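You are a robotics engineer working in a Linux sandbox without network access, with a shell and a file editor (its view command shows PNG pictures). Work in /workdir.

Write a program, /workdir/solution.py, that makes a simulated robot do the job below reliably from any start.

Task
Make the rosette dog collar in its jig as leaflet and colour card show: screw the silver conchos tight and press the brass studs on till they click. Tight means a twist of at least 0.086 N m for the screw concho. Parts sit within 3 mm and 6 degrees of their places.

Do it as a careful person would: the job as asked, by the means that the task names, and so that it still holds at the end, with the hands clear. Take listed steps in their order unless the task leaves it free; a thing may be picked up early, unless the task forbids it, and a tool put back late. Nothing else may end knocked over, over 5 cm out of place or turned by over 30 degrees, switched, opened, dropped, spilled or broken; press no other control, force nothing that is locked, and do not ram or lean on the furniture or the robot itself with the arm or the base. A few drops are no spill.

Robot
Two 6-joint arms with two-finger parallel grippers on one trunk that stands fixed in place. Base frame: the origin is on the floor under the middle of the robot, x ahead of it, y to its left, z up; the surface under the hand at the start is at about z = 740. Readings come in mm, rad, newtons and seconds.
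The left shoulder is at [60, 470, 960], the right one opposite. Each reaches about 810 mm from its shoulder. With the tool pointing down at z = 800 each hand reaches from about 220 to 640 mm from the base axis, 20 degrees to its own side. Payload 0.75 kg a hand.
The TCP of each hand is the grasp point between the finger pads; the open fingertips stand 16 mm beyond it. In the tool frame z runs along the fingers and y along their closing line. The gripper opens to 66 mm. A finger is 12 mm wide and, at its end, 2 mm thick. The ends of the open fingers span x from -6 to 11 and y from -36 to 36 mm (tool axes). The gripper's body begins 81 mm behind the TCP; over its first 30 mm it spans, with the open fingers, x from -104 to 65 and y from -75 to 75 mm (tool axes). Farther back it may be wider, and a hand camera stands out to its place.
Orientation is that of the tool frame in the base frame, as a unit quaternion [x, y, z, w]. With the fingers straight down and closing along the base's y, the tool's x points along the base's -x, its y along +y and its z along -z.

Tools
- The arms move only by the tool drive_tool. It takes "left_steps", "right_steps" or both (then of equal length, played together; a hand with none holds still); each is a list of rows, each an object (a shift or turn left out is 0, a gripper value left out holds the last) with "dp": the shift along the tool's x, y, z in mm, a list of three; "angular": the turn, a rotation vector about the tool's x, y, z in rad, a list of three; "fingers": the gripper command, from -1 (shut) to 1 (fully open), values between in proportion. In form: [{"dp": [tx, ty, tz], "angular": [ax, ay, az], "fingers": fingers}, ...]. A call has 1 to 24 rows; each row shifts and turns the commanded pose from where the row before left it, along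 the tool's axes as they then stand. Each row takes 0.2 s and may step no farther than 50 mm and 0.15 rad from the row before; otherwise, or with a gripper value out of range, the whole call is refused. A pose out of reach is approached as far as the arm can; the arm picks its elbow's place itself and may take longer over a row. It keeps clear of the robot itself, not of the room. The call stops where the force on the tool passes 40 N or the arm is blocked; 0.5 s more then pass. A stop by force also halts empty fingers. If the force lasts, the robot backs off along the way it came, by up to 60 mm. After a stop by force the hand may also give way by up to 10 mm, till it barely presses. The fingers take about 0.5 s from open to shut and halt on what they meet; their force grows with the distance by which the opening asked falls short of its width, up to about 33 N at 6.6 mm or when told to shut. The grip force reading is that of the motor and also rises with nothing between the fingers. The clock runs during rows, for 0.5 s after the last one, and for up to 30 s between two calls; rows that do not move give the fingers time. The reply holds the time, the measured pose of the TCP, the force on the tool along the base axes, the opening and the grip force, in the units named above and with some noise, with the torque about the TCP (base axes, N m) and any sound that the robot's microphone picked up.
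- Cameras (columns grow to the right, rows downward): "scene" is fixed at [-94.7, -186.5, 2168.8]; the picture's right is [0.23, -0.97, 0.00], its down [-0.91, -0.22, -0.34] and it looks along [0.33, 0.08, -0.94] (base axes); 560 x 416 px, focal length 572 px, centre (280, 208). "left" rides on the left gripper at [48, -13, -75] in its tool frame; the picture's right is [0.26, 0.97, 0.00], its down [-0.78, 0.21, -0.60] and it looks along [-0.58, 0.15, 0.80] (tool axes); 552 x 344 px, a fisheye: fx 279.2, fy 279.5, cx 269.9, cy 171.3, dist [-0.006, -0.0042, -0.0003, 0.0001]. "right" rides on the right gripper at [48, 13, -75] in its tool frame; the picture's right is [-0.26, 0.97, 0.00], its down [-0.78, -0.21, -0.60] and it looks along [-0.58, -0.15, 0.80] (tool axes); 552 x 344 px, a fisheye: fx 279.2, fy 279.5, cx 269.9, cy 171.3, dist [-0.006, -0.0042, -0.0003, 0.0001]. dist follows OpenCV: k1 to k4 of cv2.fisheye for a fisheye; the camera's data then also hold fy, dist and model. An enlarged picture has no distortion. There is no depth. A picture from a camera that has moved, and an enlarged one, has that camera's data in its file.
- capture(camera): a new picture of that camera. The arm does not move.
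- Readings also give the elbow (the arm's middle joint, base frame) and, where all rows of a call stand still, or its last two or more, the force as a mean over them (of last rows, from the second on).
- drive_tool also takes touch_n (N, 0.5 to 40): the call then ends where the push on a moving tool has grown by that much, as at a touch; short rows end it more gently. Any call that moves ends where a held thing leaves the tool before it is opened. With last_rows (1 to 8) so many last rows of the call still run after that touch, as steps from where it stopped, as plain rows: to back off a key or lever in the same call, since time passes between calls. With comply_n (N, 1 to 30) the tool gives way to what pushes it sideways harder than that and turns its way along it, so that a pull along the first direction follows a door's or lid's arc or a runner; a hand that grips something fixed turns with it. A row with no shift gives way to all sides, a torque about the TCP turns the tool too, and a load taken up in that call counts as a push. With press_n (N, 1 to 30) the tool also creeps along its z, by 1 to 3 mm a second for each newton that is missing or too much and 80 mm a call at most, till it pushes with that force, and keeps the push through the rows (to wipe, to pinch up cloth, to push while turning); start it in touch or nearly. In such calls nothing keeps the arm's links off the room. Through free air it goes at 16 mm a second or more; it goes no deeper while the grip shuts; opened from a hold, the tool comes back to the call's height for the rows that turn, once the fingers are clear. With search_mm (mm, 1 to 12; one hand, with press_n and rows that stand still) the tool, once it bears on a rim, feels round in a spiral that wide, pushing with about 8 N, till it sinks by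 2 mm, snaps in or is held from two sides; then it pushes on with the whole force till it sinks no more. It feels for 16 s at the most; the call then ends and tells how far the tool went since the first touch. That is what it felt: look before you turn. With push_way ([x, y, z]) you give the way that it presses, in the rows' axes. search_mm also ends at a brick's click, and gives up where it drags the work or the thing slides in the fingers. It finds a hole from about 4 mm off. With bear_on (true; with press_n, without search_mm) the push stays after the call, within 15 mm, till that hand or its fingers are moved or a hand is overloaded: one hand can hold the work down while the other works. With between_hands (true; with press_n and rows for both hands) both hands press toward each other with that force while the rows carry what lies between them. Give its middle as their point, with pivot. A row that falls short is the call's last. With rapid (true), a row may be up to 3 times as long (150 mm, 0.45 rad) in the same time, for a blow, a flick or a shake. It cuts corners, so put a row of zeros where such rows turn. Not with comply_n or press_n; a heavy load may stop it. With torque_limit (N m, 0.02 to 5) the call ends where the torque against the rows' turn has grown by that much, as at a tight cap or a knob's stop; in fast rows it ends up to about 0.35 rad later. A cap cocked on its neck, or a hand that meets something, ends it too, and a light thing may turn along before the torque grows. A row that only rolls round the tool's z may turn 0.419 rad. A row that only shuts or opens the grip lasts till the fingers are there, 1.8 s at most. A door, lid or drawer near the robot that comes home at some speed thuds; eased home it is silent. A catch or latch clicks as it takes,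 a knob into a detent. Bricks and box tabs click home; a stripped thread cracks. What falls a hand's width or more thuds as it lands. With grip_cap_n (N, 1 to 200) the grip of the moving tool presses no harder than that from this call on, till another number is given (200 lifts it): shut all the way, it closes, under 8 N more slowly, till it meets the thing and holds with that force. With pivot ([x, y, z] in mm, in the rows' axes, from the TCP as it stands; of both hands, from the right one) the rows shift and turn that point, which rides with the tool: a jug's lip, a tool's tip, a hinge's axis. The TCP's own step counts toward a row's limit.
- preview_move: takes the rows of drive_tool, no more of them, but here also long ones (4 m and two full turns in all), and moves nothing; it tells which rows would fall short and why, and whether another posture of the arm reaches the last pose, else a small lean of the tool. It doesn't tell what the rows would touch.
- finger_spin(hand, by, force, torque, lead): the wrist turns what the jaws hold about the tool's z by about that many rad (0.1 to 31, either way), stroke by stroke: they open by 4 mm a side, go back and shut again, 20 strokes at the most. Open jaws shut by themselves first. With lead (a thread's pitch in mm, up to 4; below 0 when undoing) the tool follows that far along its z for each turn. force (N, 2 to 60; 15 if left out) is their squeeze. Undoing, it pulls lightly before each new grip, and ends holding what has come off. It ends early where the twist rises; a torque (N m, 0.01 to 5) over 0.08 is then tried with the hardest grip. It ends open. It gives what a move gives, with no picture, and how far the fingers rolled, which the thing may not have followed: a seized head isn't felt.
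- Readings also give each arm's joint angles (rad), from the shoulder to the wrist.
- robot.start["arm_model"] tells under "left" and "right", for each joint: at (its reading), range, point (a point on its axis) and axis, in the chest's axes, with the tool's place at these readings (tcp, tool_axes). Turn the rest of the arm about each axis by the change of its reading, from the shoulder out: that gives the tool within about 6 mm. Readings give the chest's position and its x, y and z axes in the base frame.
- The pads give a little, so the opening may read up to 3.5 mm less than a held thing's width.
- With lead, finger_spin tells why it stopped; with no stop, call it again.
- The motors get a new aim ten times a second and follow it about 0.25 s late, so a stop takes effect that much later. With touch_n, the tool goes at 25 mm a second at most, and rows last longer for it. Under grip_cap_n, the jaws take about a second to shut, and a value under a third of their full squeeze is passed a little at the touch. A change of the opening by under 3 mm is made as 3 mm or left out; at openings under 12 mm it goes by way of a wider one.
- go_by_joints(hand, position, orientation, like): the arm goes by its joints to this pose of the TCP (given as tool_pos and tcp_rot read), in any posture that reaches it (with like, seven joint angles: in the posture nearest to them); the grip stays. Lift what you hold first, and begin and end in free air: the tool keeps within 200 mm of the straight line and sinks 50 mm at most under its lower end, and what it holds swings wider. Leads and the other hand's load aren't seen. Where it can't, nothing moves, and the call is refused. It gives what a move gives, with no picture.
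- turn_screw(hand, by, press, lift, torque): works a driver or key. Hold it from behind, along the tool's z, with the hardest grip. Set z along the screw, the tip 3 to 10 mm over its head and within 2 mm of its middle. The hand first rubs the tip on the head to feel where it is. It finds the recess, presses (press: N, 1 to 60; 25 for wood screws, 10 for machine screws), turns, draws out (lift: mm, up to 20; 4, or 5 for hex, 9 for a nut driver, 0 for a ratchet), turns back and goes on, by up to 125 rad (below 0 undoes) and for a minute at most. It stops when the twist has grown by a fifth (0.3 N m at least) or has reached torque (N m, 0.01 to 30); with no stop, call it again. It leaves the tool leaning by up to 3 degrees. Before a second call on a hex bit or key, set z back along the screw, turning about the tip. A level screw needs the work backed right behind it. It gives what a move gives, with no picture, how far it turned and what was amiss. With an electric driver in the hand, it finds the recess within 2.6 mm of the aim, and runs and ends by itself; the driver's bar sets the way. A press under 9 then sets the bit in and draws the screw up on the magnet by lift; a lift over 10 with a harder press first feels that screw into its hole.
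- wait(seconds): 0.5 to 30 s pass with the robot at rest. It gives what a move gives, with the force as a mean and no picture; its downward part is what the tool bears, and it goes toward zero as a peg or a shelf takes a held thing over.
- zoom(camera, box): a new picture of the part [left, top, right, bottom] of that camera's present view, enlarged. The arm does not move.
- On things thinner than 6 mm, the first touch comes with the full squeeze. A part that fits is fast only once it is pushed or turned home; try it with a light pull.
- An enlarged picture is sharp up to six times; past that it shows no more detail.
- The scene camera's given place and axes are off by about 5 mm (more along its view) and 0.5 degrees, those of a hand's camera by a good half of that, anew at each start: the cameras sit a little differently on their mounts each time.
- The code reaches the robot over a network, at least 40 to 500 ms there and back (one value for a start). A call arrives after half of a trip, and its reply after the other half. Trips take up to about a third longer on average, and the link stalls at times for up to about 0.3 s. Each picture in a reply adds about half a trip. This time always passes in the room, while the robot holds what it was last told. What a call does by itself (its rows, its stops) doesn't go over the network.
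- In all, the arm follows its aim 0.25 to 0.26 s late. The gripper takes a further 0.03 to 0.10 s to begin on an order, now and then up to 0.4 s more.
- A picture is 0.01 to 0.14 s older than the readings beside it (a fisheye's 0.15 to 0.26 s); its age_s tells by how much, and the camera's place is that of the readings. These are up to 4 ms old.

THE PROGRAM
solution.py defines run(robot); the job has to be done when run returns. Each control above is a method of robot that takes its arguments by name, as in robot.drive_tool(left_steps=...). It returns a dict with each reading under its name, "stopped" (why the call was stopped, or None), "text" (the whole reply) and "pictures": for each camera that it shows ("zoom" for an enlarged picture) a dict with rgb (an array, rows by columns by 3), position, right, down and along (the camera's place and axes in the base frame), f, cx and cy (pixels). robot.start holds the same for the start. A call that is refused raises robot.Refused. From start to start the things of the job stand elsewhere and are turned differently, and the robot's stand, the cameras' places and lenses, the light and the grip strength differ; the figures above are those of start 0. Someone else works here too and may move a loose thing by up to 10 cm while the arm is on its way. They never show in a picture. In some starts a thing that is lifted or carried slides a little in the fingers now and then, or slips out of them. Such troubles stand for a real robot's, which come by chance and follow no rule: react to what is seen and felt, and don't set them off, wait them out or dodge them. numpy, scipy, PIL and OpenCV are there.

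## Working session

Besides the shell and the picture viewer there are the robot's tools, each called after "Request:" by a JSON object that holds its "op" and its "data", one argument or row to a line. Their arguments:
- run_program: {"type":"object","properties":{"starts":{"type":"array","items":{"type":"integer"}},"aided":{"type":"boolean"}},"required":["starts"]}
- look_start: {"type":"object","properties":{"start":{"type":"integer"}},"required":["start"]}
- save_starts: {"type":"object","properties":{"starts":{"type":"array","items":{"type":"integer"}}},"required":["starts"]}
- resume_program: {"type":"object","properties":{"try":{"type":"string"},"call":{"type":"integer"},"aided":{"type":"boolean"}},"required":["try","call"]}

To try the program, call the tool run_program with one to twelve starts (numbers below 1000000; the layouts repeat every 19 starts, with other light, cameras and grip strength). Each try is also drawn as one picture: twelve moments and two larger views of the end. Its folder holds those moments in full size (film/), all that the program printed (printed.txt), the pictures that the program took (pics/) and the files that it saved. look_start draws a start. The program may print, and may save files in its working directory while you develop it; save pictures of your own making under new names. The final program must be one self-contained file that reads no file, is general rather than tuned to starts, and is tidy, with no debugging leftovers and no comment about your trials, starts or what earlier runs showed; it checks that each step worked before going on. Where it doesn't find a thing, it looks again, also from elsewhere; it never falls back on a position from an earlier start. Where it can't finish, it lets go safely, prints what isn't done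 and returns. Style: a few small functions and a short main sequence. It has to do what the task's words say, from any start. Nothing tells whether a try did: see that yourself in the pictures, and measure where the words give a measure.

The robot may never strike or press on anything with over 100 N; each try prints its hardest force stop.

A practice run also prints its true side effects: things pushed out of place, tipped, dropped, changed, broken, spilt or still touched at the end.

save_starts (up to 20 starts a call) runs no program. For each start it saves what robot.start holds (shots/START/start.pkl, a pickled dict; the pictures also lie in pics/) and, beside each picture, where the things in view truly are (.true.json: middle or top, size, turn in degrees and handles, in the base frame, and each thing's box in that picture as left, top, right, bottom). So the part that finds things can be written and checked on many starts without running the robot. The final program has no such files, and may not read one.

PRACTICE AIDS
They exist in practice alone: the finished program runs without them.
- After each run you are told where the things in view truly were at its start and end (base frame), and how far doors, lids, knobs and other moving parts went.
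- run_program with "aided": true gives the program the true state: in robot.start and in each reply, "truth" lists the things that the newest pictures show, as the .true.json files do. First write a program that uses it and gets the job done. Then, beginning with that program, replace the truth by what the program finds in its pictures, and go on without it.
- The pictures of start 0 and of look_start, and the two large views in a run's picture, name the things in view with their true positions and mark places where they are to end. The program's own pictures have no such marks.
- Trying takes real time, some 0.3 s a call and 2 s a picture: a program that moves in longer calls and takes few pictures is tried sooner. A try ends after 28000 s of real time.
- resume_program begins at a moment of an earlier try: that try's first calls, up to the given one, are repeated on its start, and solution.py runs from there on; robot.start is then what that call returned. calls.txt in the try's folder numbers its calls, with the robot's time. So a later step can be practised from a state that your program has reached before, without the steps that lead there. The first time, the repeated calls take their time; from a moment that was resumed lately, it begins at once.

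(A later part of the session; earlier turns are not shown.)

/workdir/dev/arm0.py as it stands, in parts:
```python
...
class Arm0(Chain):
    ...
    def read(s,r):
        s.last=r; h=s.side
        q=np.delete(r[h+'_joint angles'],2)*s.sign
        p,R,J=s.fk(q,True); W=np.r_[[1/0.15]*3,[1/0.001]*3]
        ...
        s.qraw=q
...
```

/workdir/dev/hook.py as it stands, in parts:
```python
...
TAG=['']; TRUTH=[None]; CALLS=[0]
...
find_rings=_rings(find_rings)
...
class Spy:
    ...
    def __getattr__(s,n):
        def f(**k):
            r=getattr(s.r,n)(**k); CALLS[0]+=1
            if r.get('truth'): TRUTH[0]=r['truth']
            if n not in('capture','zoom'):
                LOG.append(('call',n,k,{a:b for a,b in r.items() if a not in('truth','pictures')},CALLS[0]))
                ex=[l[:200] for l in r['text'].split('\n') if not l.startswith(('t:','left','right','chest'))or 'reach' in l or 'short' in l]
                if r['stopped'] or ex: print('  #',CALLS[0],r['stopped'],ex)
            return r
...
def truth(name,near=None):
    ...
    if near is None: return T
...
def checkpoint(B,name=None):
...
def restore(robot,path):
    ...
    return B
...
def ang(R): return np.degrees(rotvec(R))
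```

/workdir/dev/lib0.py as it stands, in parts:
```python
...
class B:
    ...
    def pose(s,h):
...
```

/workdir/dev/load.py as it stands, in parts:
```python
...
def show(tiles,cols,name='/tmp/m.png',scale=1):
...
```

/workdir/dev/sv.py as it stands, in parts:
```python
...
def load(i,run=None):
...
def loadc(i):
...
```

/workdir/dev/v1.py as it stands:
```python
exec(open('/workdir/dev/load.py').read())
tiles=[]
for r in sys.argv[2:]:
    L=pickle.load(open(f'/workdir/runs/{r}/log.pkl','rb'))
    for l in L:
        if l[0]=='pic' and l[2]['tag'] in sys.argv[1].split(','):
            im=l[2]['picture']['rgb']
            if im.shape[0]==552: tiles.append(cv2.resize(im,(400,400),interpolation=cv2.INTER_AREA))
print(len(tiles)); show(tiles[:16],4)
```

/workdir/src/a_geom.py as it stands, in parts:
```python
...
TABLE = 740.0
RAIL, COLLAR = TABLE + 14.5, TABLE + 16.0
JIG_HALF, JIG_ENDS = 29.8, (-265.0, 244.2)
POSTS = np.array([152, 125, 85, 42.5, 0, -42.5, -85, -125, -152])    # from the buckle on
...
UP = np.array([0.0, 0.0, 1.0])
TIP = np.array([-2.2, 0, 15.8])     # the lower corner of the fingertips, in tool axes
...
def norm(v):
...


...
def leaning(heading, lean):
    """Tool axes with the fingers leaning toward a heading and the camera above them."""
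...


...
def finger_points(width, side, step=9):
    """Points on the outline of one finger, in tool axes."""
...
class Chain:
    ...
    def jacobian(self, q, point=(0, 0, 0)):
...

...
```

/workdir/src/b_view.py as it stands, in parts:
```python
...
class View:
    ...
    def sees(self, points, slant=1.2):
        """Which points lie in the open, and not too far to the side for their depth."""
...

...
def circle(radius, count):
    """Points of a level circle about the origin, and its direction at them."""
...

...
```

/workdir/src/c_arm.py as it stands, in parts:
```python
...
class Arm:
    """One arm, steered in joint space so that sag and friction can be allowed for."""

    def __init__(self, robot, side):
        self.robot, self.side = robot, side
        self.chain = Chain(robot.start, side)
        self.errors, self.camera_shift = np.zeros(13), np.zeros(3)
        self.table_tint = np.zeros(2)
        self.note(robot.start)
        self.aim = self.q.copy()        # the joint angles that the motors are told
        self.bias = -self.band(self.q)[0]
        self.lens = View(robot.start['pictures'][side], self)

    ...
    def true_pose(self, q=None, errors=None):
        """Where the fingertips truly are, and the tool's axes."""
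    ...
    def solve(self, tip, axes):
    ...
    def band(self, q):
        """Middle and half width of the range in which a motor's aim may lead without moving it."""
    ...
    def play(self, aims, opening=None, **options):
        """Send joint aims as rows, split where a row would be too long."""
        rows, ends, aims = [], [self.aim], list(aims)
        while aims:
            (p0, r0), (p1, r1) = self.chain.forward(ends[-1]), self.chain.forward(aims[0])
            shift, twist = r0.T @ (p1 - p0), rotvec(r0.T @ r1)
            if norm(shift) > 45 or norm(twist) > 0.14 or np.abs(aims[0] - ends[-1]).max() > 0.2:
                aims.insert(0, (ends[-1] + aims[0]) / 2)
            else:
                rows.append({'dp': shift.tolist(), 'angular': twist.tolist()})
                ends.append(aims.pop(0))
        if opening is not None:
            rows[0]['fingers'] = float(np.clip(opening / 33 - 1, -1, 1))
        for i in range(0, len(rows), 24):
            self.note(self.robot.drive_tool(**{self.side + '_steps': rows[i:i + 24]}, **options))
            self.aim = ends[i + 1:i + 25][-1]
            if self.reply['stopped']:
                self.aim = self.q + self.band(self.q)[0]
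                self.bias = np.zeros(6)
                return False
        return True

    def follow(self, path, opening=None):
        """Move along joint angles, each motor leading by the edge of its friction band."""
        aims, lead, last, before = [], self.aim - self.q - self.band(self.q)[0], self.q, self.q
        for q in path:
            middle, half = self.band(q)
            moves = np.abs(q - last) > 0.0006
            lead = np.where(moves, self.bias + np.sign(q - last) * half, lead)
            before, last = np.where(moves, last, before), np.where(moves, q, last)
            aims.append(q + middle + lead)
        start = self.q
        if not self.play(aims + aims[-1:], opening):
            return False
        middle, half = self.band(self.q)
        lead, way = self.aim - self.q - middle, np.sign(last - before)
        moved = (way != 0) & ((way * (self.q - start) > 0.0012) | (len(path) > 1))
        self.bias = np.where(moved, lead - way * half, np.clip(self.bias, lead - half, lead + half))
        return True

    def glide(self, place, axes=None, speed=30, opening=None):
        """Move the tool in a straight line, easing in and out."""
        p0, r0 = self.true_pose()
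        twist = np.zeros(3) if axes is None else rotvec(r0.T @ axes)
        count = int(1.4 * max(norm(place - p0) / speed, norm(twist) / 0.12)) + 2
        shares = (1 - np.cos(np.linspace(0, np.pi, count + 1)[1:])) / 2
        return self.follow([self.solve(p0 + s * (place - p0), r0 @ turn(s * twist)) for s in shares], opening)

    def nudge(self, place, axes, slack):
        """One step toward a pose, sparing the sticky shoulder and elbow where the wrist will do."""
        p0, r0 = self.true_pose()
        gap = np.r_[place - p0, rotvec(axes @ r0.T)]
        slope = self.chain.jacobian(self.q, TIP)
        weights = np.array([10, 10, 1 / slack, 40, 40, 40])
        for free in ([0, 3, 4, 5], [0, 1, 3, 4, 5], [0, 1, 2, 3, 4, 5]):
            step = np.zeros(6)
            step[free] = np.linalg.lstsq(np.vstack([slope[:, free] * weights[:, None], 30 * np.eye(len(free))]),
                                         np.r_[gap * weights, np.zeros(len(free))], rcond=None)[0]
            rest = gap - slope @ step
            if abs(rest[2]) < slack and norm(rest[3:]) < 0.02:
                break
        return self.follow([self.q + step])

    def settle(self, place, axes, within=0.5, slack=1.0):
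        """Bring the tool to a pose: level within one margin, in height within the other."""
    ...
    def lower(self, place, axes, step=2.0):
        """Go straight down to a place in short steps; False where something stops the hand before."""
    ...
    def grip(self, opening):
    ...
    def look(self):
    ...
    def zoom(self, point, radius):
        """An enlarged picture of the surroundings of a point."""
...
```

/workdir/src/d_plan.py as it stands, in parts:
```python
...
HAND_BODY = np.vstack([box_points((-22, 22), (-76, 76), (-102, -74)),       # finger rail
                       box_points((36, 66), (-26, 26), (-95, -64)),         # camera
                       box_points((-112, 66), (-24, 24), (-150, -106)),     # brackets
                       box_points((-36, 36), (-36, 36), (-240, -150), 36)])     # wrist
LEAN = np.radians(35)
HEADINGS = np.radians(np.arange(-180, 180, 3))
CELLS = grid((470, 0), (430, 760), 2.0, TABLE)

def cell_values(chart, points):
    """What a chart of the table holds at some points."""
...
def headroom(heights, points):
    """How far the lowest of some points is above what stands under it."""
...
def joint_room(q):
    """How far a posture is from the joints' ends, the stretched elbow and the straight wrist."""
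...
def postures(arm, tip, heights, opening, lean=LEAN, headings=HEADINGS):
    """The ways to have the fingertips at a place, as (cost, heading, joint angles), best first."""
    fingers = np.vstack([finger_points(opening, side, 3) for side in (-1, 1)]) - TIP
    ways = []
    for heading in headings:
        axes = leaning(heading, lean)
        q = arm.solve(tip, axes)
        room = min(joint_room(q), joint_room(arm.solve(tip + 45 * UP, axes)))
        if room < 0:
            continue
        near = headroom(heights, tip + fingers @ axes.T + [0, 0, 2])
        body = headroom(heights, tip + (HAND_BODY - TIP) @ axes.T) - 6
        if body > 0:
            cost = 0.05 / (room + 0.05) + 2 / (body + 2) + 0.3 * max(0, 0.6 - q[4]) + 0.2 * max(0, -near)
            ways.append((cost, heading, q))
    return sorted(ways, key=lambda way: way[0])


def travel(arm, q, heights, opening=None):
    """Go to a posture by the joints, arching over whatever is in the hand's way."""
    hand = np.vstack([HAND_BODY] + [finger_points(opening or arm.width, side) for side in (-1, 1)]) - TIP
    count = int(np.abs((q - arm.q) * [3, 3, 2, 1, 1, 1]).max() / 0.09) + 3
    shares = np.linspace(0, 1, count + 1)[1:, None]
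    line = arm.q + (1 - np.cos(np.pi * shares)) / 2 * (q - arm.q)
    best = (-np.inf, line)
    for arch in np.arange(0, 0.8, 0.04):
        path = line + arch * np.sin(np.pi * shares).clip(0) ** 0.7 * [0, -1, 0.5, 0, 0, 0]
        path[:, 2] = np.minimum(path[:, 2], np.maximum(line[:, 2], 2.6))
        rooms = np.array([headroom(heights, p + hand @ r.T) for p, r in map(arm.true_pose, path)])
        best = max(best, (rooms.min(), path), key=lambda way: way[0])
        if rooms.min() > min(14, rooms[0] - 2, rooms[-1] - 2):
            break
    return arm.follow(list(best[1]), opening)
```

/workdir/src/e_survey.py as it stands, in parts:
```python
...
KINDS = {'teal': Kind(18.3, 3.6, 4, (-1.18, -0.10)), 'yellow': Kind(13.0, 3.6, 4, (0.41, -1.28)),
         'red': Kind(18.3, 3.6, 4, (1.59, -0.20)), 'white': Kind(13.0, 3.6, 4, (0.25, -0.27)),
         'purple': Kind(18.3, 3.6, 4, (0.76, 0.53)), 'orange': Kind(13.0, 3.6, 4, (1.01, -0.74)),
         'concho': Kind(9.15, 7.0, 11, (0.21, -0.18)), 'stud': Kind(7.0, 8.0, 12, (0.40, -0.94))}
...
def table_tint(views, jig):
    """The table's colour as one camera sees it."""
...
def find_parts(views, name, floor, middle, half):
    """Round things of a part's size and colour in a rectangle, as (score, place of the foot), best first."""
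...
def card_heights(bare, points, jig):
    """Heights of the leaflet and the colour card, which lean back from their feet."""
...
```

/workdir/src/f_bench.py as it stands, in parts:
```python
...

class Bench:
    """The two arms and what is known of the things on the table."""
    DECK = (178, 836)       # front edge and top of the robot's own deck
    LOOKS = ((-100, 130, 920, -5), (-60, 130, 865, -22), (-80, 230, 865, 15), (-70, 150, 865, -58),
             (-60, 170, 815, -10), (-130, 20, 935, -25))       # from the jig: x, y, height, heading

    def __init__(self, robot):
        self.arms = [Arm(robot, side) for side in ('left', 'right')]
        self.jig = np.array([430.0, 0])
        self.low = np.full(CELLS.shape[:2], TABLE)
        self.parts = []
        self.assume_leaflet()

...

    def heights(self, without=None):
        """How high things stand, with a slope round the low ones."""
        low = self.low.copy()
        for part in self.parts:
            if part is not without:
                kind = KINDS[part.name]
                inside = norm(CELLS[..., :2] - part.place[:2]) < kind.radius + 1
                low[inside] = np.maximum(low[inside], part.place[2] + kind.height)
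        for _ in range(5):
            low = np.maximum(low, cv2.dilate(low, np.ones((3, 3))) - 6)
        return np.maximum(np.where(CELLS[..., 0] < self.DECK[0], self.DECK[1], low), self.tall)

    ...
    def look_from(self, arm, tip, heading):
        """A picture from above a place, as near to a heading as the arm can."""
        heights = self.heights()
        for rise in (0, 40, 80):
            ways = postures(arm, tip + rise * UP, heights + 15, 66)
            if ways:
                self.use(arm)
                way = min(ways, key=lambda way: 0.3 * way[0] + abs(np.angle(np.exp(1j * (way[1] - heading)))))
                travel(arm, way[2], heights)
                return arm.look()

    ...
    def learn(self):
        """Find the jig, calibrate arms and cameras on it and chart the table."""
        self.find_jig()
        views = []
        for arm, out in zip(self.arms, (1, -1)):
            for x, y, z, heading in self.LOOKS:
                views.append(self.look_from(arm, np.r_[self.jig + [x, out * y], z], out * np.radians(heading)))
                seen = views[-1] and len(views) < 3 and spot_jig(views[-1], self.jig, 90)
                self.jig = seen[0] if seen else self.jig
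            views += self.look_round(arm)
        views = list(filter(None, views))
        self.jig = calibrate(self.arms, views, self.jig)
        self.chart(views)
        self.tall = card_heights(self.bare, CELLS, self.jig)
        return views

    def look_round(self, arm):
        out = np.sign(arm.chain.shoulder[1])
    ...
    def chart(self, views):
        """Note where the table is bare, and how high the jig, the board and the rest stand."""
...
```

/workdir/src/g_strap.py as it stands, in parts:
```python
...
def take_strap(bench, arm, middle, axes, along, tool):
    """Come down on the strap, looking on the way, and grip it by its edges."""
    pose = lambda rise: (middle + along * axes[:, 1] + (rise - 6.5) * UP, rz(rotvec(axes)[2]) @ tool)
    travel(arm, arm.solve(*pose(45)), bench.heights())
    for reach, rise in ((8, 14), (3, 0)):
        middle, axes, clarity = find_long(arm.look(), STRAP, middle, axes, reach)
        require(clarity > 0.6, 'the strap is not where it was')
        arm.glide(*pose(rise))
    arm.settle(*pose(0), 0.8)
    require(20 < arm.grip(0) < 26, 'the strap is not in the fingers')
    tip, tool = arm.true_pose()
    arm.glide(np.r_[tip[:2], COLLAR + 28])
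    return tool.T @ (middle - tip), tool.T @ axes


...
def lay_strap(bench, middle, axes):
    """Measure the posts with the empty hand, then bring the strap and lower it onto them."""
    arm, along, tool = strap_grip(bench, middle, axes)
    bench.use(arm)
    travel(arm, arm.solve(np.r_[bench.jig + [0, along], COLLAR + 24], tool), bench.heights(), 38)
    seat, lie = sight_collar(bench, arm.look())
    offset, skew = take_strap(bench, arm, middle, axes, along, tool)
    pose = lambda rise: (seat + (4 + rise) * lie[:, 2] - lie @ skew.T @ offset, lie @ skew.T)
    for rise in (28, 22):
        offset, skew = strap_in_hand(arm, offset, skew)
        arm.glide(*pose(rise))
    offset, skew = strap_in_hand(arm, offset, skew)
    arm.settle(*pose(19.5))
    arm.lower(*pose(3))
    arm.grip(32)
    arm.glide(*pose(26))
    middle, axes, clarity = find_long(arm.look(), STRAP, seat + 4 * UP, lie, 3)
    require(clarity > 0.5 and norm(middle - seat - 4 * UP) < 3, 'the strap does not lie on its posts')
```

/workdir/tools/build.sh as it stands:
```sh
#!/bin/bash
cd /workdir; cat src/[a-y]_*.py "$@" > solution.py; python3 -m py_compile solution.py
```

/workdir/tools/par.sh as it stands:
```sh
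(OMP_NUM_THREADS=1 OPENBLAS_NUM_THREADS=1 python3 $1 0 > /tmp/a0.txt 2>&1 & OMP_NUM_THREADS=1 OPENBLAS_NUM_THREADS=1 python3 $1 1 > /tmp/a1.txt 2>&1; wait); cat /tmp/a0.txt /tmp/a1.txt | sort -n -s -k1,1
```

```bash
cd /workdir; cut -c1-220 runs/024_start11/printed.txt | head -48; python3 dev/v1.py post,stud,held,short,press 024_start11
```

```text
headings [36. 72.]
  rings#98 post 0.95 at [488.98 141.97 764.48] d [-0.49 -3.26  0.08] c 0.71
  rings#100 post 0.95 at [488.79 142.04 764.6 ] d [-0.19  0.07  0.12] c 0.66
  rings#102 stud 7 at [332.87 110.38 739.99] d [ 0.37 -2.62 -0.01] c 0.96
  rings#104 stud 7 at [333.25 110.57 739.84] d [ 0.38  0.2  -0.15] c 0.98
  rings#105 stud 7 at [333.33 110.57 739.23] d [ 0.08 -0.   -0.61] c 0.98
  lower#112 False 6 calls, off [ 2.1  -0.21  7.82] 0.3 deg
touch 739.6600904689076 [ 2.1  -3.4  14.6   0.32  0.22  0.21]
  settle#120 True 8 calls, off [-0.44 -0.4  -0.29] 0.6 deg
  rings#121 stud 7 at [332.82 110.62 739.51] d [-0.43  0.04 -0.15] c 0.98
width 12.9 33.2
  rings#123 held 7 at [332.47 110.36 739.55] d [-0.35 -0.26  0.05] c 0.57
in hand [-0.93  0.42  2.43] [ 0.57  0.45 -2.53]
  rings#127 short 0.95 at [487.69 142.59 764.41] d [-1.29  0.62 -0.07] c 0.07
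  rings#127 short 7 at [477.83 135.52 771.04] d [-0.03 -0.11 -0.05] c 0.54
  settle#141 True 13 calls, off [-0.05 -0.14 -0.02] 0.4 deg
  lower#149 True 7 calls, off [0.05 1.24 0.03] 0.3 deg
CHECKPOINT None 151
post [488.98 141.97 764.48] off [-1.02  0.5   2.42] Rp 0.6283185307179586
3 dF [ 3.4  -5.2   6.8   0.14 -0.11 -0.01] tip [-1.05 -0.82 -4.16] rot [-0.22  0.32 -0.1 ] 
    d [  0.23  13.04   9.63 -10.41   1.36  -0.11] tau [ 1.09  4.68  3.73 -1.09  0.84 -0.03] K [4825.17  359.2   387.63  104.69  614.47  296.6 ] ([486.0, 145.0, 758.0], -143.0, 0)
6 dF [ 0.4  -0.8  17.9   0.3  -0.3  -0.11] tip [-0.82 -0.75 -4.42] rot [-0.3   0.4  -0.12] 
    d [ -1.12  38.99  18.97 -28.26 -10.8   -1.86] tau [ 0.32  9.45  4.74 -2.11 -0.65 -0.12] K [-282.25  242.46  250.15   74.65   59.77   65.07] ([486.0, 145.0, 758.0], -143.0, 0)
9 dF [  7.6 -11.8  29.5   0.3   0.    0.2] tip [-0.63 -0.69 -6.67] rot [-0.51  0.6  -0.21] 
    d [ -2.09  55.86  27.53 -41.8  -11.61  -1.84] tau [ 2.29 17.84 11.85 -3.43  1.22  0.03] K [-1096.35   319.38   430.38    82.13  -104.81   -16.88] ([486.0, 145.0, 758.0], -144.0, 0)
  # 155 stopped in row 2 (left hand): the force on the tool passed its limit at 48 N (the readings are from after the stop); the commanded pose is now the measured one ['stops so far: 1, the hardest at 48 N', 'stopped in
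12 dF [  6.2  -10.3   -2.2   -0.09  -0.06  -0.17] tip [-0.94 -1.33 -6.6 ] rot [-0.78  0.64 -0.37] 
    d [  2.64 -15.18  -0.08   8.49  10.49  -6.34] tau [ 2.48  1.26  3.56 -0.4   2.58 -0.08] K [   936.42    -82.8  -42772.2     -47.09    246.02     12.62] ([486.0, 144.0, 758.0], -144.0, 0)
  # 156 stopped in row 5 (left hand): the force on the tool passed its limit at 58 N (the readings are from after the stop); the commanded pose is now the measured one ['stops so far: 2, the hardest at 58 N', 'stopped in
16 dF [  7.3  -10.6   -1.9   -0.19  -0.05  -0.16] tip [-0.67 -1.38 -6.56] rot [-1.06  0.78 -0.86] 
    d [  2.64 -15.13  -0.08   8.49  10.49  -6.34] tau [ 2.24  1.66  4.03 -0.5   2.77 -0.03] K [   845.45   -109.87 -48477.05    -59.42    264.52      4.9 ] ([486.0, 144.0, 758.0], -144.0, 0)
  # 157 stopped in row 5 (left hand): the force on the tool passed its limit at 61 N (the readings are from after the stop); the commanded pose is now the measured one ['stops so far: 3, the hardest at 61 N', 'stopped in
20 dF [ 7.   -9.4  -2.4  -0.1  -0.04 -0.14] tip [-0.33 -1.45 -6.57] rot [-1.26  1.08 -1.12] 
    d [  2.64 -15.13  -0.08   8.49  10.49  -6.34] tau [ 1.81  1.11  3.46 -0.48  2.47 -0.06] K [   685.21    -73.33 -41574.56    -56.34    235.04      9.32] ([487.0, 144.0, 758.0], -144.0, 0)
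  # 158 stopped in row 4 (left hand): the force on the tool passed its limit at 59 N (the readings are from after the stop); the commanded pose is now the measured one ['stops so far: 4, the hardest at 61 N', 'stopped in
24 dF [  7.1  -10.    -3.8   -0.1   -0.03  -0.13] tip [-0.15 -1.69 -6.29] rot [-1.33  1.2  -1.5 ] 
    d [  2.64 -15.11  -0.08   8.49  10.49  -6.34] tau [ 2.02  0.47  3.27 -0.33  2.62 -0.05] K [   764.97    -30.92 -39375.95    -38.78    249.92      8.57] ([487.0, 144.0, 758.0], -145.0, 0)
  # 159 stopped in row 4 (left hand): the force on the tool passed its limit at 58 N (the readings are from after the stop); the commanded pose is now the measured one ['stops so far: 5, the hardest at 61 N', 'stopped in
28 dF [ 6.9  -9.6  -3.1  -0.14 -0.04 -0.19] tip [ 0.26 -1.85 -6.4 ] rot [-1.79  1.24 -2.09] 
    d [  2.64 -15.04  -0.08   8.49  10.49  -6.34] tau [ 1.98  0.79  3.36 -0.4   2.57 -0.08] K [   750.06    -52.19 -40380.93    -46.85    245.02     13.25] ([487.0, 144.0, 758.0], -145.0, 1)
  # 161 None ['stops so far: 5, the hardest at 61 N']
[ 1.09 -2.81 -6.27]
  # 162 None ['stops so far: 5, the hardest at 61 N']
  # 164 None ['stops so far: 5, the hardest at 61 N']
12
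```

View /tmp/m.png

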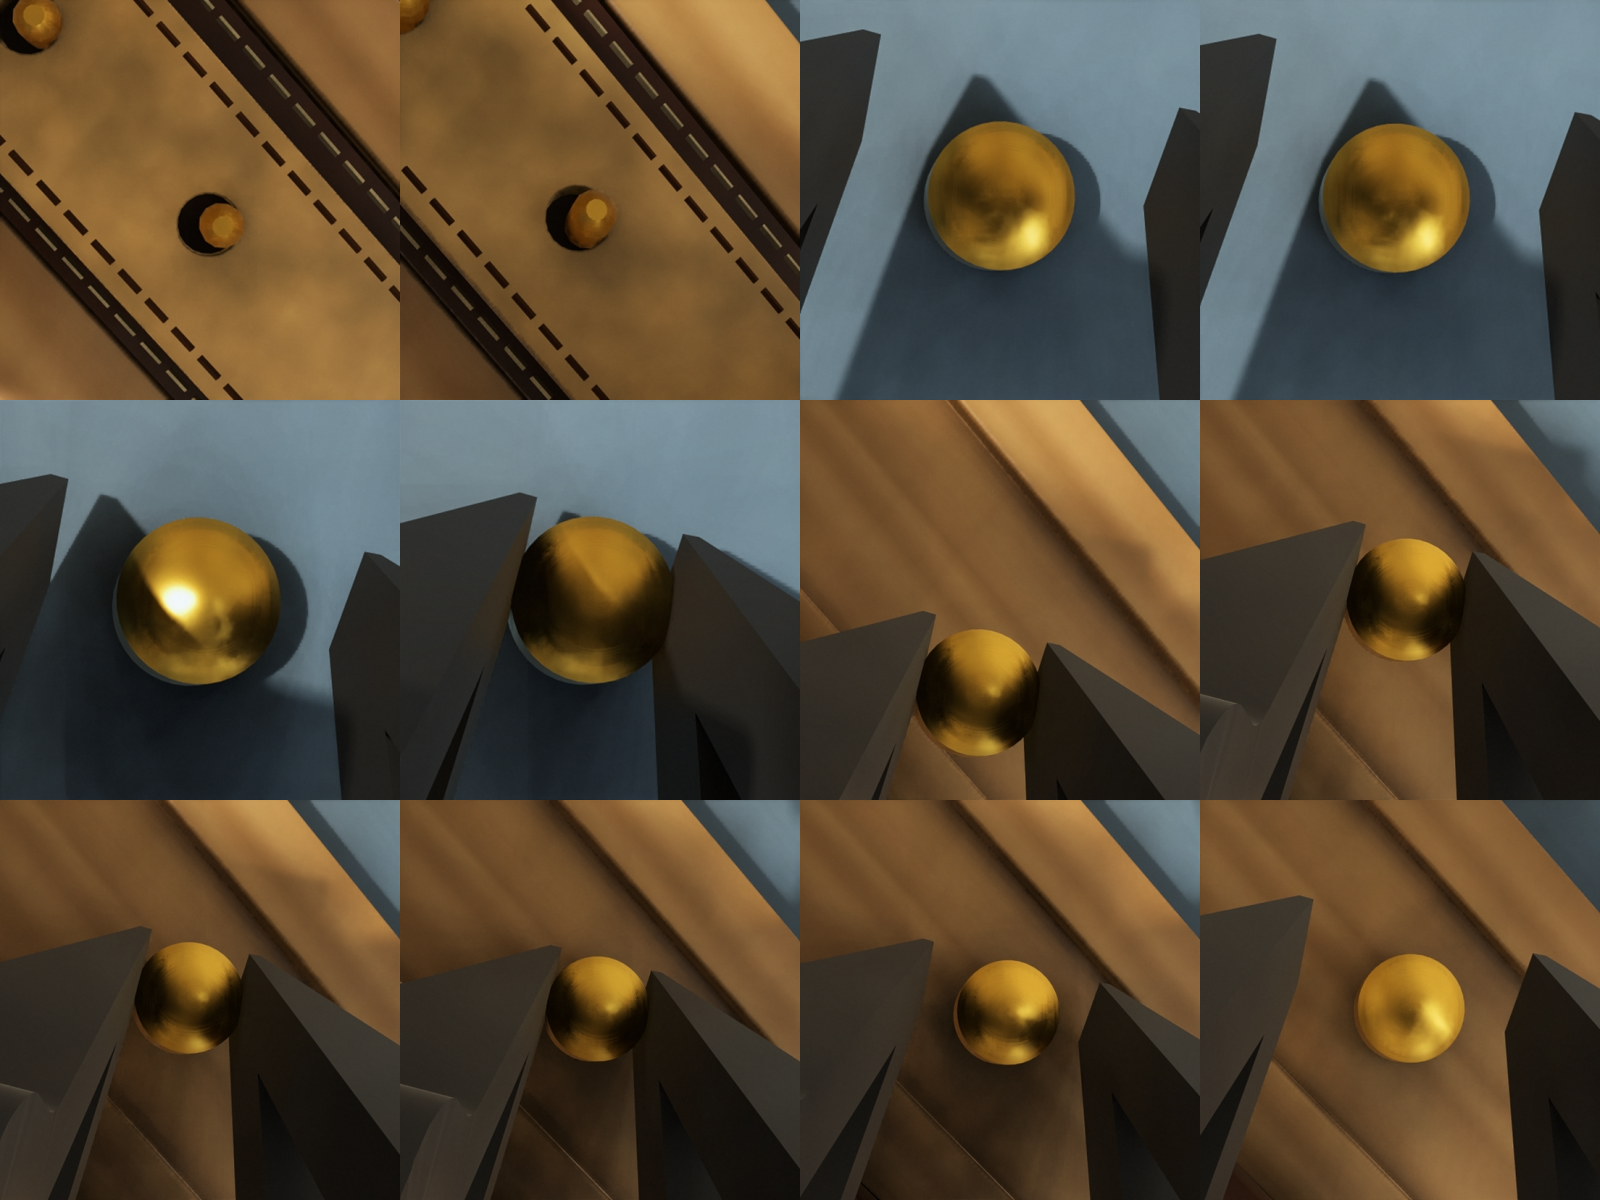

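View /workdir/runs/024_start11/film.png

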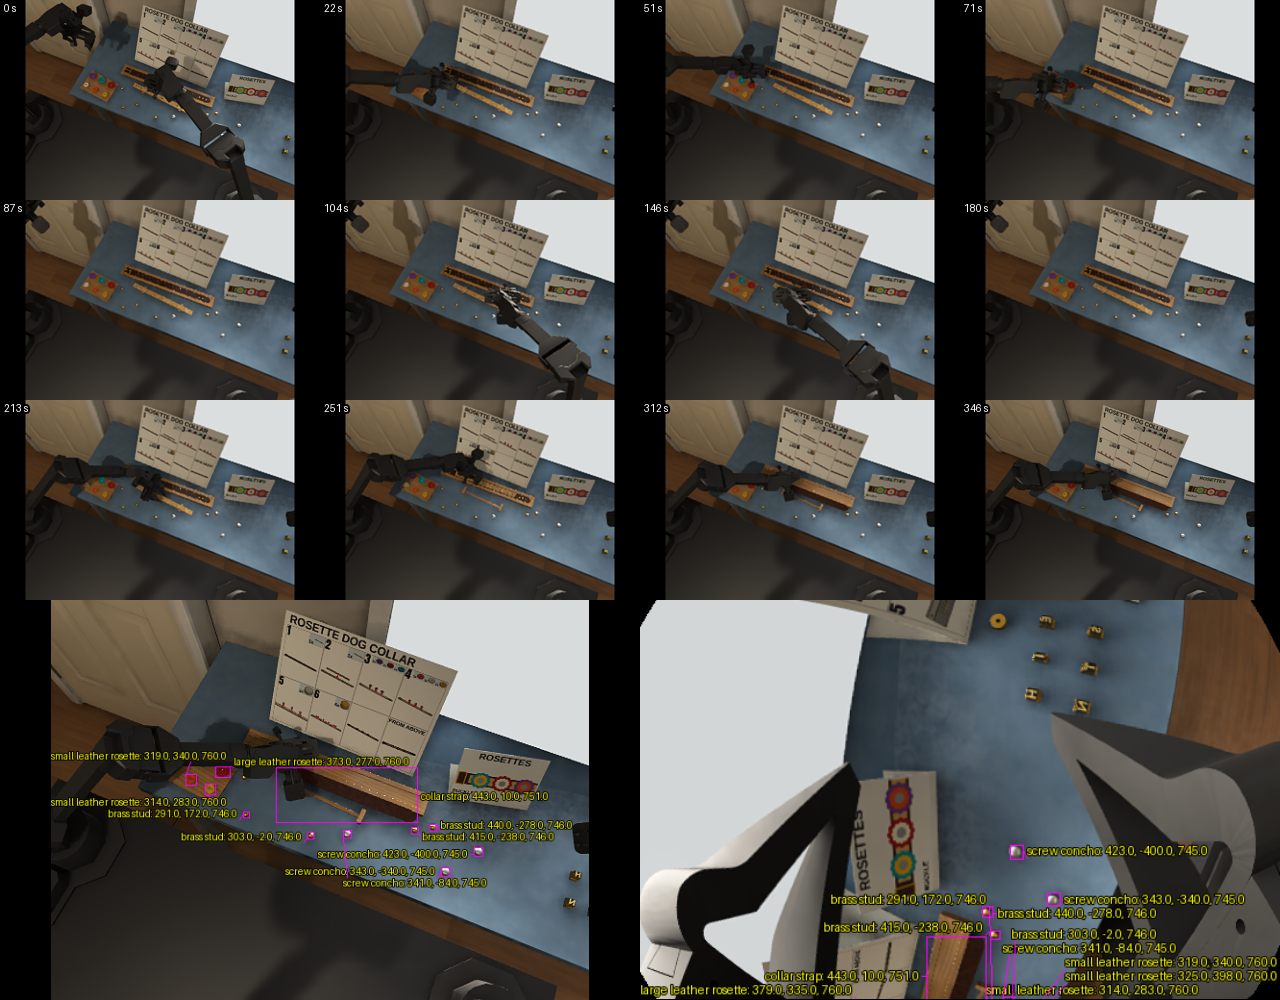

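```bash
cd /workdir; cat > /tmp/q.py <<'E'
import pickle,numpy as np
np.set_printoptions(linewidth=200,suppress=True,precision=1)
L=pickle.load(open('/workdir/runs/024_start11/log.pkl','rb'))
for l in L:
    if l[0]=='play' and (l[2]['call']<104 or 122<l[2]['call']<128): print(l[2]['call'],l[2]['tip'],l[2]['force'],l[2]['q'],l[2]['width'])
    if l[0]=='pic' and l[2]['truth']: print('   pic',l[2]['call'],[(t['name'],t['centre'],t['tilt']) for t in l[2]['truth'] if 'strap' in t['name']])
E
python3 /tmp/q.py | head -30
```

```text
97 [503.1 146.1 776.6] [-7.1, 8.8, 3.5] [-0.8  0.9  1.2  0.7  1.1  1.3] 66.0
   pic 98 [('face strap', [486.0, 20.0, 758.0], 0)]
99 [479.3 133.9 767.2] [10.5, -12.7, -5.8] [-0.9  0.9  1.3  0.7  1.1  1.3] 66.0
   pic 100 [('face strap', [486.0, 20.0, 758.0], 0)]
101 [333.8 111.5 786.5] [-2.2, 6.0, -4.1] [-1.1  0.9  1.2  0.4  1.5  0.7] 66.0
   pic 102 [('face strap', [445.0, 19.0, 742.0], 180)]
103 [332.6 112.7 754.1] [-6.1, 12.9, 3.4] [-1.1  0.9  1.2  0.4  1.5  0.7] 26.1
   pic 104 [('face strap', [445.0, 19.0, 742.0], 180)]
   pic 105 [('face strap', [445.0, 19.0, 742.0], 180)]
   pic 121 [('face strap', [445.0, 19.0, 742.0], 180)]
   pic 123 [('face strap', [445.0, 19.0, 742.0], 180)]
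124 [332.  107.6 776.6] [7.8, -14.9, -7.2] [-1.1  0.9  1.2  0.4  1.5  0.7] 12.9
125 [486.1 141.6 789. ] [9.9, -12.9, -4.6] [-0.9  0.8  1.3  0.7  1.1  1.3] 12.9
126 [477.1 135.6 773.6] [-6.1, 7.7, 3.8] [-0.9  0.8  1.3  0.7  1.1  1.3] 12.9
   pic 127 [('face strap', [445.0, 19.0, 742.0], 180)]
   pic 142 [('face strap', [445.0, 19.0, 742.0], 180)]
   pic 150 [('face strap', [445.0, 19.0, 742.0], 180)]
   pic 160 [('face strap', [445.0, 19.0, 742.0], 180)]
   pic 163 [('face strap', [445.0, 19.0, 742.0], 180)]
   pic 165 [('face strap', [445.0, 19.0, 742.0], 180)]
```

```bash
cd /workdir
python3 - <<'E'
s=open('/workdir/src/d_plan.py').read()
a=s.index('def travel(')
s=s[:a]+'''def rise(arm):
    """Lift the hand straight up, clear of everything low."""
    tip = arm.true_pose()[0]
    if tip[2] < CLEAR - 4:
        arm.glide(np.r_[tip[:2], CLEAR])


def travel(arm, q, heights, opening=None):
    """Go to a high posture by the joints, arching over whatever is in the hand's way."""
    rise(arm)
    heights = np.maximum(heights, CLEAR - 18)
    hand = np.vstack([HAND_BODY] + [finger_points(opening or arm.width, side) for side in (-1, 1)]) - TIP
    count = int(np.abs((q - arm.q) * [3, 3, 2, 1, 1, 1]).max() / 0.09) + 3
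    shares = np.linspace(0, 1, count + 1)[1:, None]
    line = arm.q + (1 - np.cos(np.pi * shares)) / 2 * (q - arm.q)
    best = (-np.inf, line)
    for arch in np.arange(0, 0.8, 0.02):
        path = line + arch * np.sin(np.pi * shares).clip(0) ** 0.7 * [0, -1, 0.5, 0, 0, 0]
        path[:, 2] = np.minimum(path[:, 2], np.maximum(line[:, 2], 2.6))
        rooms = np.array([headroom(heights, p + hand @ r.T) for p, r in map(arm.true_pose, path)])
        best = max(best, (rooms.min(), path), key=lambda way: way[0])
        if rooms.min() > min(14, rooms[0] - 2, rooms[-1] - 2):
            break
    arm.follow(list(best[1]), opening)


def approach(arm, tip, axes, heights, opening=None):
    """Travel to above a pose and come straight down to it."""
    travel(arm, arm.solve(np.r_[tip[:2], max(tip[2], CLEAR)], axes), heights, opening)
    if tip[2] < CLEAR:
        arm.glide(tip, axes)
'''
s=s.replace("LEAN = np.radians(35)\n","LEAN = np.radians(35)\nCLEAR = TABLE + 57      # fingertips this high pass over everything but the cards\n")
s=s.replace("joint_room(arm.solve(tip + 45 * UP, axes))","joint_room(arm.solve(np.r_[tip[:2], max(tip[2], CLEAR)], axes))")
open('/workdir/src/d_plan.py','w').write(s)
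s=open('/workdir/src/c_arm.py').read()
s=s.replace("""                self.aim = self.q + self.band(self.q)[0]
                self.bias = np.zeros(6)
""","""                self.aim, self.bias = self.q.copy(), np.zeros(6)
""")
open('/workdir/src/c_arm.py','w').write(s)
s=open('/workdir/src/g_strap.py').read()
s=s.replace("travel(arm, arm.solve(*pose(45)), bench.heights())","approach(arm, *pose(45), bench.heights())").replace("travel(arm, arm.solve(np.r_[bench.jig + [0, along], COLLAR + 24], tool), bench.heights(), 38)","approach(arm, np.r_[bench.jig + [0, along], COLLAR + 24], tool, bench.heights(), 38)")
s=s.replace("pose = lambda rise: (middle + along * axes[:, 1] + (rise - 6.5)","pose = lambda gap: (middle + along * axes[:, 1] + (gap - 6.5)").replace("for reach, rise in ((8, 14), (3, 0))","for reach, gap in ((8, 14), (3, 0))").replace("arm.glide(*pose(rise))","arm.glide(*pose(gap))").replace("lambda rise: (seat + (4 + rise)","lambda gap: (seat + (4 + gap)").replace("for rise in (28, 22)","for gap in (28, 22)")
open('/workdir/src/g_strap.py','w').write(s)
s=open('/workdir/src/f_bench.py').read()
s=s.replace("for rise in (0, 40, 80):","for more in (0, 40, 80):").replace("tip + rise * UP","tip + more * UP")
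open('/workdir/src/f_bench.py','w').write(s)
s=open('/workdir/dev/hook.py').read()
s=s.replace("not l.startswith(('t:','left','right','chest'))","not l.startswith(('t:','left','right','chest','stop'))").replace("print('  #',CALLS[0],r['stopped'],ex)","print('  #',CALLS[0],(r['stopped'] or '')[:100],ex)")
open('/workdir/dev/hook.py','w').write(s)
E
cat > dev/e15.py <<'E'
class Part: pass
POST=[(0.95,0),(2.1,-1.5)]
def wrench(a): return np.r_[a.reply[a.side+'_force'],a.reply[a.side+'_wrist_torque']]
def main(robot):
    B=restore(robot,'/workdir/runs/023_start11/state94.pkl'); a=B.arms[0]; H=B.heights()
    post=B.post(1); stud=np.array([330+2.5,113,740.]); rings=[(7,8)]
    _,hp,_=postures(a,post+2*UP,H,24)[0]; Rp=leaning(hp,LEAN)
    W=postures(a,stud+2*UP,H,26); _,hs,_=min(W,key=lambda w:w[0]+0.1*abs(w[2][5]-a.solve(post,Rp)[5])); Rs=leaning(hs,LEAN); print('headings',np.degrees([hp,hs]))
    eye=lambda R: R@(a.lens.mount+a.camera_shift-TIP)*[1,1,0]
    TAG[0]='post'; approach(a,post+20*UP-eye(Rp),Rp,H,66)
    post,c=find_rings(a.zoom(post,14),post,POST,5,.1)
    TAG[0]='stud'; approach(a,stud+57*UP,Rs,H); stud,c=find_rings(a.look(),stud,rings,8,.1)
    a.glide(stud+16*UP,Rs,opening=26); stud,c=find_rings(a.zoom(stud+6*UP,14),stud,rings,3,4)
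    a.glide(stud+5*UP,Rs); a.settle(stud+2.5*UP,Rs,0.7,0.5); stud,c=find_rings(a.zoom(stud+6*UP,14),stud,rings,2,2)
    print('width',a.grip(0),a.reply['left_gripper_force']); TAG[0]='held'; v=a.zoom(stud+6*UP,14); stud,c=find_rings(v,stud,rings,2,.1); off=v.tool.T@(stud-v.tip); print('in hand',off,stud-v.tip)
    approach(a,post+14*UP-Rp[:,2]*[14,14,0]/.574-Rp@off,Rp,H); TAG[0]='short'; v=a.zoom(post,24); find_rings(v,post,POST,2,.1); stud,c=find_rings(v,v.tip+v.tool@off,rings,2,.1); off=v.tool.T@(stud-v.tip)
    a.glide(post+4*UP-Rp@off,Rp); a.settle(post+1.5*UP-Rp@off,Rp,0.5,0.8); a.zoom(post,24)
    a.lower(post-8*UP-Rp@off,Rp,1.0); TAG[0]='press'; a.zoom(post,24)
    a.follow([a.q]); checkpoint(B)
    print('post',post,'off',off,'Rp',hp)
    K=np.array([240,240,240,70,70,70.]); base=a.aim.copy(); w0=wrench(a); q0=a.q.copy(); p0,R0=a.true_pose()
    for F in(3,6,9,12,15,18,21,24,27):
        J=a.chain.jacobian(a.q,TIP+off); J[:3]/=1000; tau=J.T@[0,0,-F,0,0,0]
        if not a.play([base+(a.q-q0)+tau/K]*2): break
        p,R=a.true_pose(); Jt=a.chain.jacobian(a.q); Jt[:3]/=1000
        print(F,'dF',wrench(a)-w0,'tip',p-p0,'rot',ang(R@R0.T),truth('stud',post))
    a.zoom(post,24)
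    a.play([base+a.q-q0]*3); print(a.true_pose()[0]-p0); a.grip(24); a.zoom(post,24); a.glide(a.true_pose()[0]+30*UP); a.zoom(post,24)
E
tools/build.sh dev/hook.py dev/e15.py
```

```text
(no output)
```

Request:
{"op": "resume_program", "data": {
  "try": "023_start11",
  "call": 94,
  "aided": true
}}

```text
start 11: the program ran to its end; ended at 332 s after 59 calls; force stops 0; side effects: none; picture: runs/025_start11/film.png
truly, at the start (base frame, mm): face strap middle [407.0, 3.0, 756.0], turned -95.0 degrees; large leather rosette middle [379.0, 335.0, 760.0], turned -96.0 degrees; large leather rosette middle [373.0, 277.0, 760.0], turned -96.0 degrees; large leather rosette middle [385.0, 392.0, 760.0], turned -96.0 degrees; small leather rosette middle [314.0, 283.0, 760.0], turned -96.0 degrees; small leather rosette middle [325.0, 398.0, 760.0], turned -96.0 degrees; small leather rosette middle [319.0, 340.0, 760.0], turned -96.0 degrees; screw concho middle [423.0, -400.0, 745.0], turned -110.0 degrees; screw concho middle [343.0, -340.0, 745.0], turned 154.0 degrees; screw concho middle [341.0, -84.0, 745.0], turned -14.0 degrees; brass stud middle [384.0, 222.0, 746.0], turned -2.0 degrees; brass stud middle [440.0, -278.0, 746.0], turned 100.0 degrees; brass stud middle [330.0, 113.0, 746.0], turned -107.0 degrees; brass stud middle [303.0, -2.0, 746.0], turned 62.0 degrees; brass stud middle [415.0, -238.0, 746.0], turned -72.0 degrees; brass stud middle [291.0, 172.0, 746.0], turned 61.0 degrees
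truly, at the end (base frame, mm): face strap middle [486.0, 21.0, 758.0], turned -90.0 degrees; large leather rosette middle [379.0, 335.0, 760.0], turned -96.0 degrees; large leather rosette middle [373.0, 277.0, 760.0], turned -96.0 degrees; large leather rosette middle [385.0, 392.0, 760.0], turned -96.0 degrees; small leather rosette middle [314.0, 283.0, 760.0], turned -96.0 degrees; small leather rosette middle [325.0, 398.0, 760.0], turned -96.0 degrees; small leather rosette middle [319.0, 340.0, 760.0], turned -96.0 degrees; screw concho middle [423.0, -400.0, 745.0], turned -110.0 degrees; screw concho middle [343.0, -340.0, 745.0], turned 154.0 degrees; screw concho middle [341.0, -84.0, 745.0], turned -14.0 degrees; brass stud middle [384.0, 222.0, 746.0], turned -2.0 degrees; brass stud middle [440.0, -278.0, 746.0], turned 100.0 degrees; brass stud middle [487.0, 145.0, 766.0], turned -142.0 degrees; brass stud middle [303.0, -2.0, 746.0], turned 62.0 degrees; brass stud middle [415.0, -238.0, 746.0], turned -72.0 degrees; brass stud middle [291.0, 172.0, 746.0], turned 61.0 degrees
headings [36. 72.]
  rings#100 post 0.95 at [488.88 141.97 764.49] d [-0.59 -3.26  0.09] c 0.60
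  rings#103 stud 7 at [333.67 110.62 739.86] d [ 1.17 -2.38 -0.14] c 0.96
  rings#105 stud 7 at [333.37 110.7  739.2 ] d [-0.29  0.08 -0.66] c 0.98
  settle#111 True 5 calls, off [-0.01 -0.41  0.02] 0.3 deg
  rings#112 stud 7 at [333.29 110.73 738.91] d [-0.09  0.03 -0.29] c 0.98
width 12.9 32.8
  rings#114 held 7 at [333.03 110.17 739.04] d [-0.26 -0.56  0.13] c 0.55
in hand [-1.32  0.36  2.79] [ 0.5   0.4  -3.04]
  rings#118 short 0.95 at [489.14 142.   764.38] d [ 0.26  0.02 -0.11] c 0.65
  rings#118 short 7 at [478.23 134.54 777.85] d [ 0.3  -0.27  0.15] c 0.55
  settle#126 True 7 calls, off [ 0.21 -0.22  0.01] 0.7 deg
  lower#136 False 9 calls, off [0.36 0.02 4.44] 0.2 deg
CHECKPOINT None 138
post [488.88 141.97 764.49] off [-1.16  0.75  2.71] Rp 0.6283185307179586
3 dF [-0.2   1.4   3.1  -0.08  0.02 -0.05] tip [ 0.08  0.09 -0.04] rot [0.13 0.05 0.27] ([487.0, 145.0, 767.0], -143.0, 1)
6 dF [-0.8   2.7   6.3  -0.02 -0.08 -0.06] tip [ 0.4  -0.05 -0.19] rot [0.45 0.09 0.51] ([487.0, 145.0, 767.0], -143.0, 0)
9 dF [-1.4   3.4  11.4   0.03 -0.13 -0.03] tip [ 0.77 -0.06 -0.48] rot [0.83 0.23 0.73] ([487.0, 145.0, 767.0], -143.0, 0)
  # 142  ['heard: snap']
12 dF [-1.5   3.4  13.8   0.06 -0.24 -0.02] tip [ 0.15 -0.15 -1.42] rot [1.07 0.42 0.71] ([487.0, 144.0, 766.0], -143.0, 0)
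15 dF [ 0.6   0.7  16.5   0.01 -0.05  0.02] tip [ 0.32 -0.15 -1.49] rot [1.21 0.5  0.74] ([487.0, 144.0, 766.0], -143.0, 0)
18 dF [ 1.2  -1.   17.    0.11 -0.18  0.03] tip [ 0.4   0.01 -1.78] rot [1.35 0.59 0.55] ([487.0, 144.0, 766.0], -143.0, 0)
21 dF [-0.5   3.   19.4   0.05 -0.29 -0.13] tip [ 0.31  0.13 -3.02] rot [1.65 0.83 0.78] ([487.0, 144.0, 766.0], -143.0, 0)
24 dF [ 4.   -2.   22.5   0.43 -0.26  0.1 ] tip [ 0.26  0.23 -3.2 ] rot [1.6  0.88 0.87] ([487.0, 144.0, 766.0], -143.0, 0)
27 dF [ 2.1  -1.5  26.5   0.18 -0.2   0.01] tip [ 0.35  0.24 -3.31] rot [1.62 0.87 0.95] ([487.0, 144.0, 766.0], -143.0, 0)
[-0.02 -0.28 -3.26]
```

```bash
cd /workdir
python3 - <<'E'
s=open('/workdir/src/c_arm.py').read()
s=s.replace('''    """One arm, steered in joint space so that sag and friction can be allowed for."""
''','''    """One arm, steered in joint space so that sag and friction can be allowed for."""
    STIFFNESS = np.array([240, 240, 240, 65, 65, 65])       # N m for each rad that a motor's aim leads
''')
s=s.replace("        self.bias = -self.band(self.q)[0]\n","        self.bias, self.push = -self.band(self.q)[0], np.zeros(6)\n")
s=s.replace("self.aim, self.bias = self.q.copy(), np.zeros(6)","self.aim, self.bias, self.push = self.q.copy(), np.zeros(6), np.zeros(6)")
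a=s.index("    def follow("); b=s.index("    def glide(")
s=s[:a]+'''    def follow(self, path, opening=None, force=0):
        """Move along joint angles, each motor leading by the edge of its friction band, and bear down with a force."""
        aims, last, before = [], self.q, self.q
        lead = self.aim - self.q - self.band(self.q)[0] - self.push
        for q in path:
            middle, half = self.band(q)
            moves = np.abs(q - last) > 0.0006
            lead = np.where(moves, self.bias + np.sign(q - last) * half, lead)
            before, last = np.where(moves, last, before), np.where(moves, q, last)
            self.push = -force * self.chain.jacobian(q, TIP)[2] / 1000 / self.STIFFNESS
            aims.append(q + middle + lead + self.push)
        start = self.q
        if self.play(aims + aims[-1:], opening) and not force:
            middle, half = self.band(self.q)
            lead, way = self.aim - self.q - middle, np.sign(last - before)
            moved = (way != 0) & ((way * (self.q - start) > 0.0012) | (len(path) > 1))
            self.bias = np.where(moved, lead - way * half, np.clip(self.bias, lead - half, lead + half))

'''+s[b:]
s=s.replace("        return self.follow([self.solve(p0 + s","        self.follow([self.solve(p0 + s").replace("        return self.follow([self.q + step])","        self.follow([self.q + step])")
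open('/workdir/src/c_arm.py','w').write(s)

s=open('/workdir/src/f_bench.py').read()
s=s.replace('''class Bench:
''','''class Part:
    """A round part: its kind and the place of its foot."""

    def __init__(self, name, place, score=1.0):
        self.name, self.place, self.score = name, place, score


class Bench:
''')
s=s.replace("        self.parts = []\n","        self.parts, self.mounted = [], []\n")
a=s.index("    def heights("); b=s.index("        for _ in range(5):")
s=s[:a]+'''    def heights(self, without=(0, 0)):
        """How high things stand, with a slope round the low ones; those at one place may be left out."""
        low = self.low.copy()
        things = [(self.post(i), 2, 0) for i in range(len(POSTS))]
        things += [(part.place, KINDS[part.name].radius, KINDS[part.name].height) for part in self.parts + self.mounted]
        for place, radius, height in things:
            if norm(place[:2] - without[:2]) > 8:
                inside = norm(CELLS[..., :2] - place[:2]) < radius + 1
                low[inside] = np.maximum(low[inside], place[2] + height)
'''+s[b:]
s=s.replace('''        self.tall = card_heights(self.bare, CELLS, self.jig)
        return views
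''','''        self.tall = card_heights(self.bare, CELLS, self.jig)
        self.scan(views, (self.jig[0] - 40, 0), (210, 580))
        return views
''')
s+='''
    def scan(self, views, middle, half):
        """Replace what is known of the loose parts in a rectangle by what some views show."""
        spots = [Part(name, place, score) for name, kind in KINDS.items()
                 for floor in ((TABLE, PINS) if kind.height < 5 else (TABLE,))
                 for score, place in find_parts(views, name, floor, middle, half) if score > 0.18]
        in_view = lambda part: (np.all(abs(part.place[:2] - middle) < np.array(half) - 20) and any(
            view.sees(part.place + circle(KINDS[part.name].radius + 6, 12)[0], 0.7).all() for view in views))
        known, self.parts = self.parts, []
        for part in sorted(spots, key=lambda part: -part.score) + [part for part in known if not in_view(part)]:
            x, y = part.place[:2] - self.jig
            on_jig = abs(x) < JIG_HALF and JIG_ENDS[0] < y < JIG_ENDS[1]
            apart = all(norm((part.place - other.place)[:2]) > 13 for other in self.parts)
            if apart and not on_jig and cell_values(self.tall, part.place) < TABLE + 25:
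                self.parts.append(part)
'''
open('/workdir/src/f_bench.py','w').write(s)
s=open('/workdir/src/a_geom.py').read()
s=s.replace("RAIL, COLLAR = TABLE + 14.5, TABLE + 16.0\n","RAIL, COLLAR, PINS = TABLE + 14.5, TABLE + 16.0, TABLE + 18.0       # PINS: where the board holds its rosettes\n")
open('/workdir/src/a_geom.py','w').write(s)
E
cat > dev/t20.py <<'E'
exec(open('/workdir/dev/t7.py').read().split("if __name__")[0])
import time
for i in range(int(sys.argv[1]),19,2):
    arms,V,T,jig=loadc(i)
    B=Bench.__new__(Bench); B.arms=arms; B.jig=jig; B.parts=[]; B.mounted=[]
    for a in arms: a.table_tint=table_tint([v for v in V if v.arm is a],jig)
    V=[v for v in V if v.width>60] or V
    B.chart(V); B.tall=card_heights(B.bare,CELLS,jig); t=time.time(); B.scan(V,(jig[0]-40,0),(210,580)); t=time.time()-t
    TT=things(T); out=[]
    for p in B.parts:
        d=min([norm((p.place-c)[:2]) for n,c in TT if n==p.name] or [99])
        if d>14 or p.score<0.3 or (p.place[2]!=(758 if KINDS[p.name].height<5 else 740)): out.append((p.name,p.place.round(),round(float(p.score),2),'FALSE' if d>14 else 'ok'))
    miss=[(n,c[:2]) for n,c in TT if min([norm((p.place-c)[:2]) for p in B.parts if p.name==n] or [99])>14]
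    print(i,len(V),len(B.parts),'%.1fs'%t,out,'MISS',miss)
E
ls /tmp/cal*.pkl | wc -l; tools/par.sh dev/t20.py
```

```text
19bash: tools/par.sh: Permission denied
```

```bash
cd /workdir; chmod +x tools/par.sh; tools/par.sh dev/t20.py | sed 's/array//g' | cut -c1-400
```

```text
0 10 15 11.5s [] MISS []
1 10 15 12.1s [] MISS []
2 10 15 12.3s [] MISS []
3 10 15 12.0s [] MISS []
4 10 13 13.0s [('purple', ([334., 474., 740.]), 0.57, 'ok')] MISS [('white', ([271., 456.])), ('stud', ([ 338., -103.]))]
5 10 15 12.7s [] MISS []
6 10 15 12.0s [('teal', ([405., 219., 740.]), 0.78, 'ok')] MISS []
7 10 15 12.7s [] MISS []
8 10 15 12.9s [] MISS []
9 10 15 12.5s [] MISS []
10 10 15 11.9s [] MISS []
11 10 15 12.3s [] MISS []
12 10 15 13.3s [] MISS []
13 10 15 12.8s [('yellow', ([ 379., -561.,  758.]), 0.2, 'FALSE'), ('yellow', ([ 451., -580.,  740.]), 0.18, 'FALSE')] MISS [('purple', ([374., 470.])), ('white', ([314., 462.]))]
14 10 15 13.6s [('white', ([354., 376., 740.]), 0.37, 'ok')] MISS []
15 10 15 13.7s [] MISS []
16 10 15 13.4s [('teal', ([396., 352., 740.]), 0.74, 'ok')] MISS []
17 10 15 13.1s [('teal', ([345., 241., 740.]), 0.78, 'ok')] MISS []
18 10 15 13.3s [] MISS []
```

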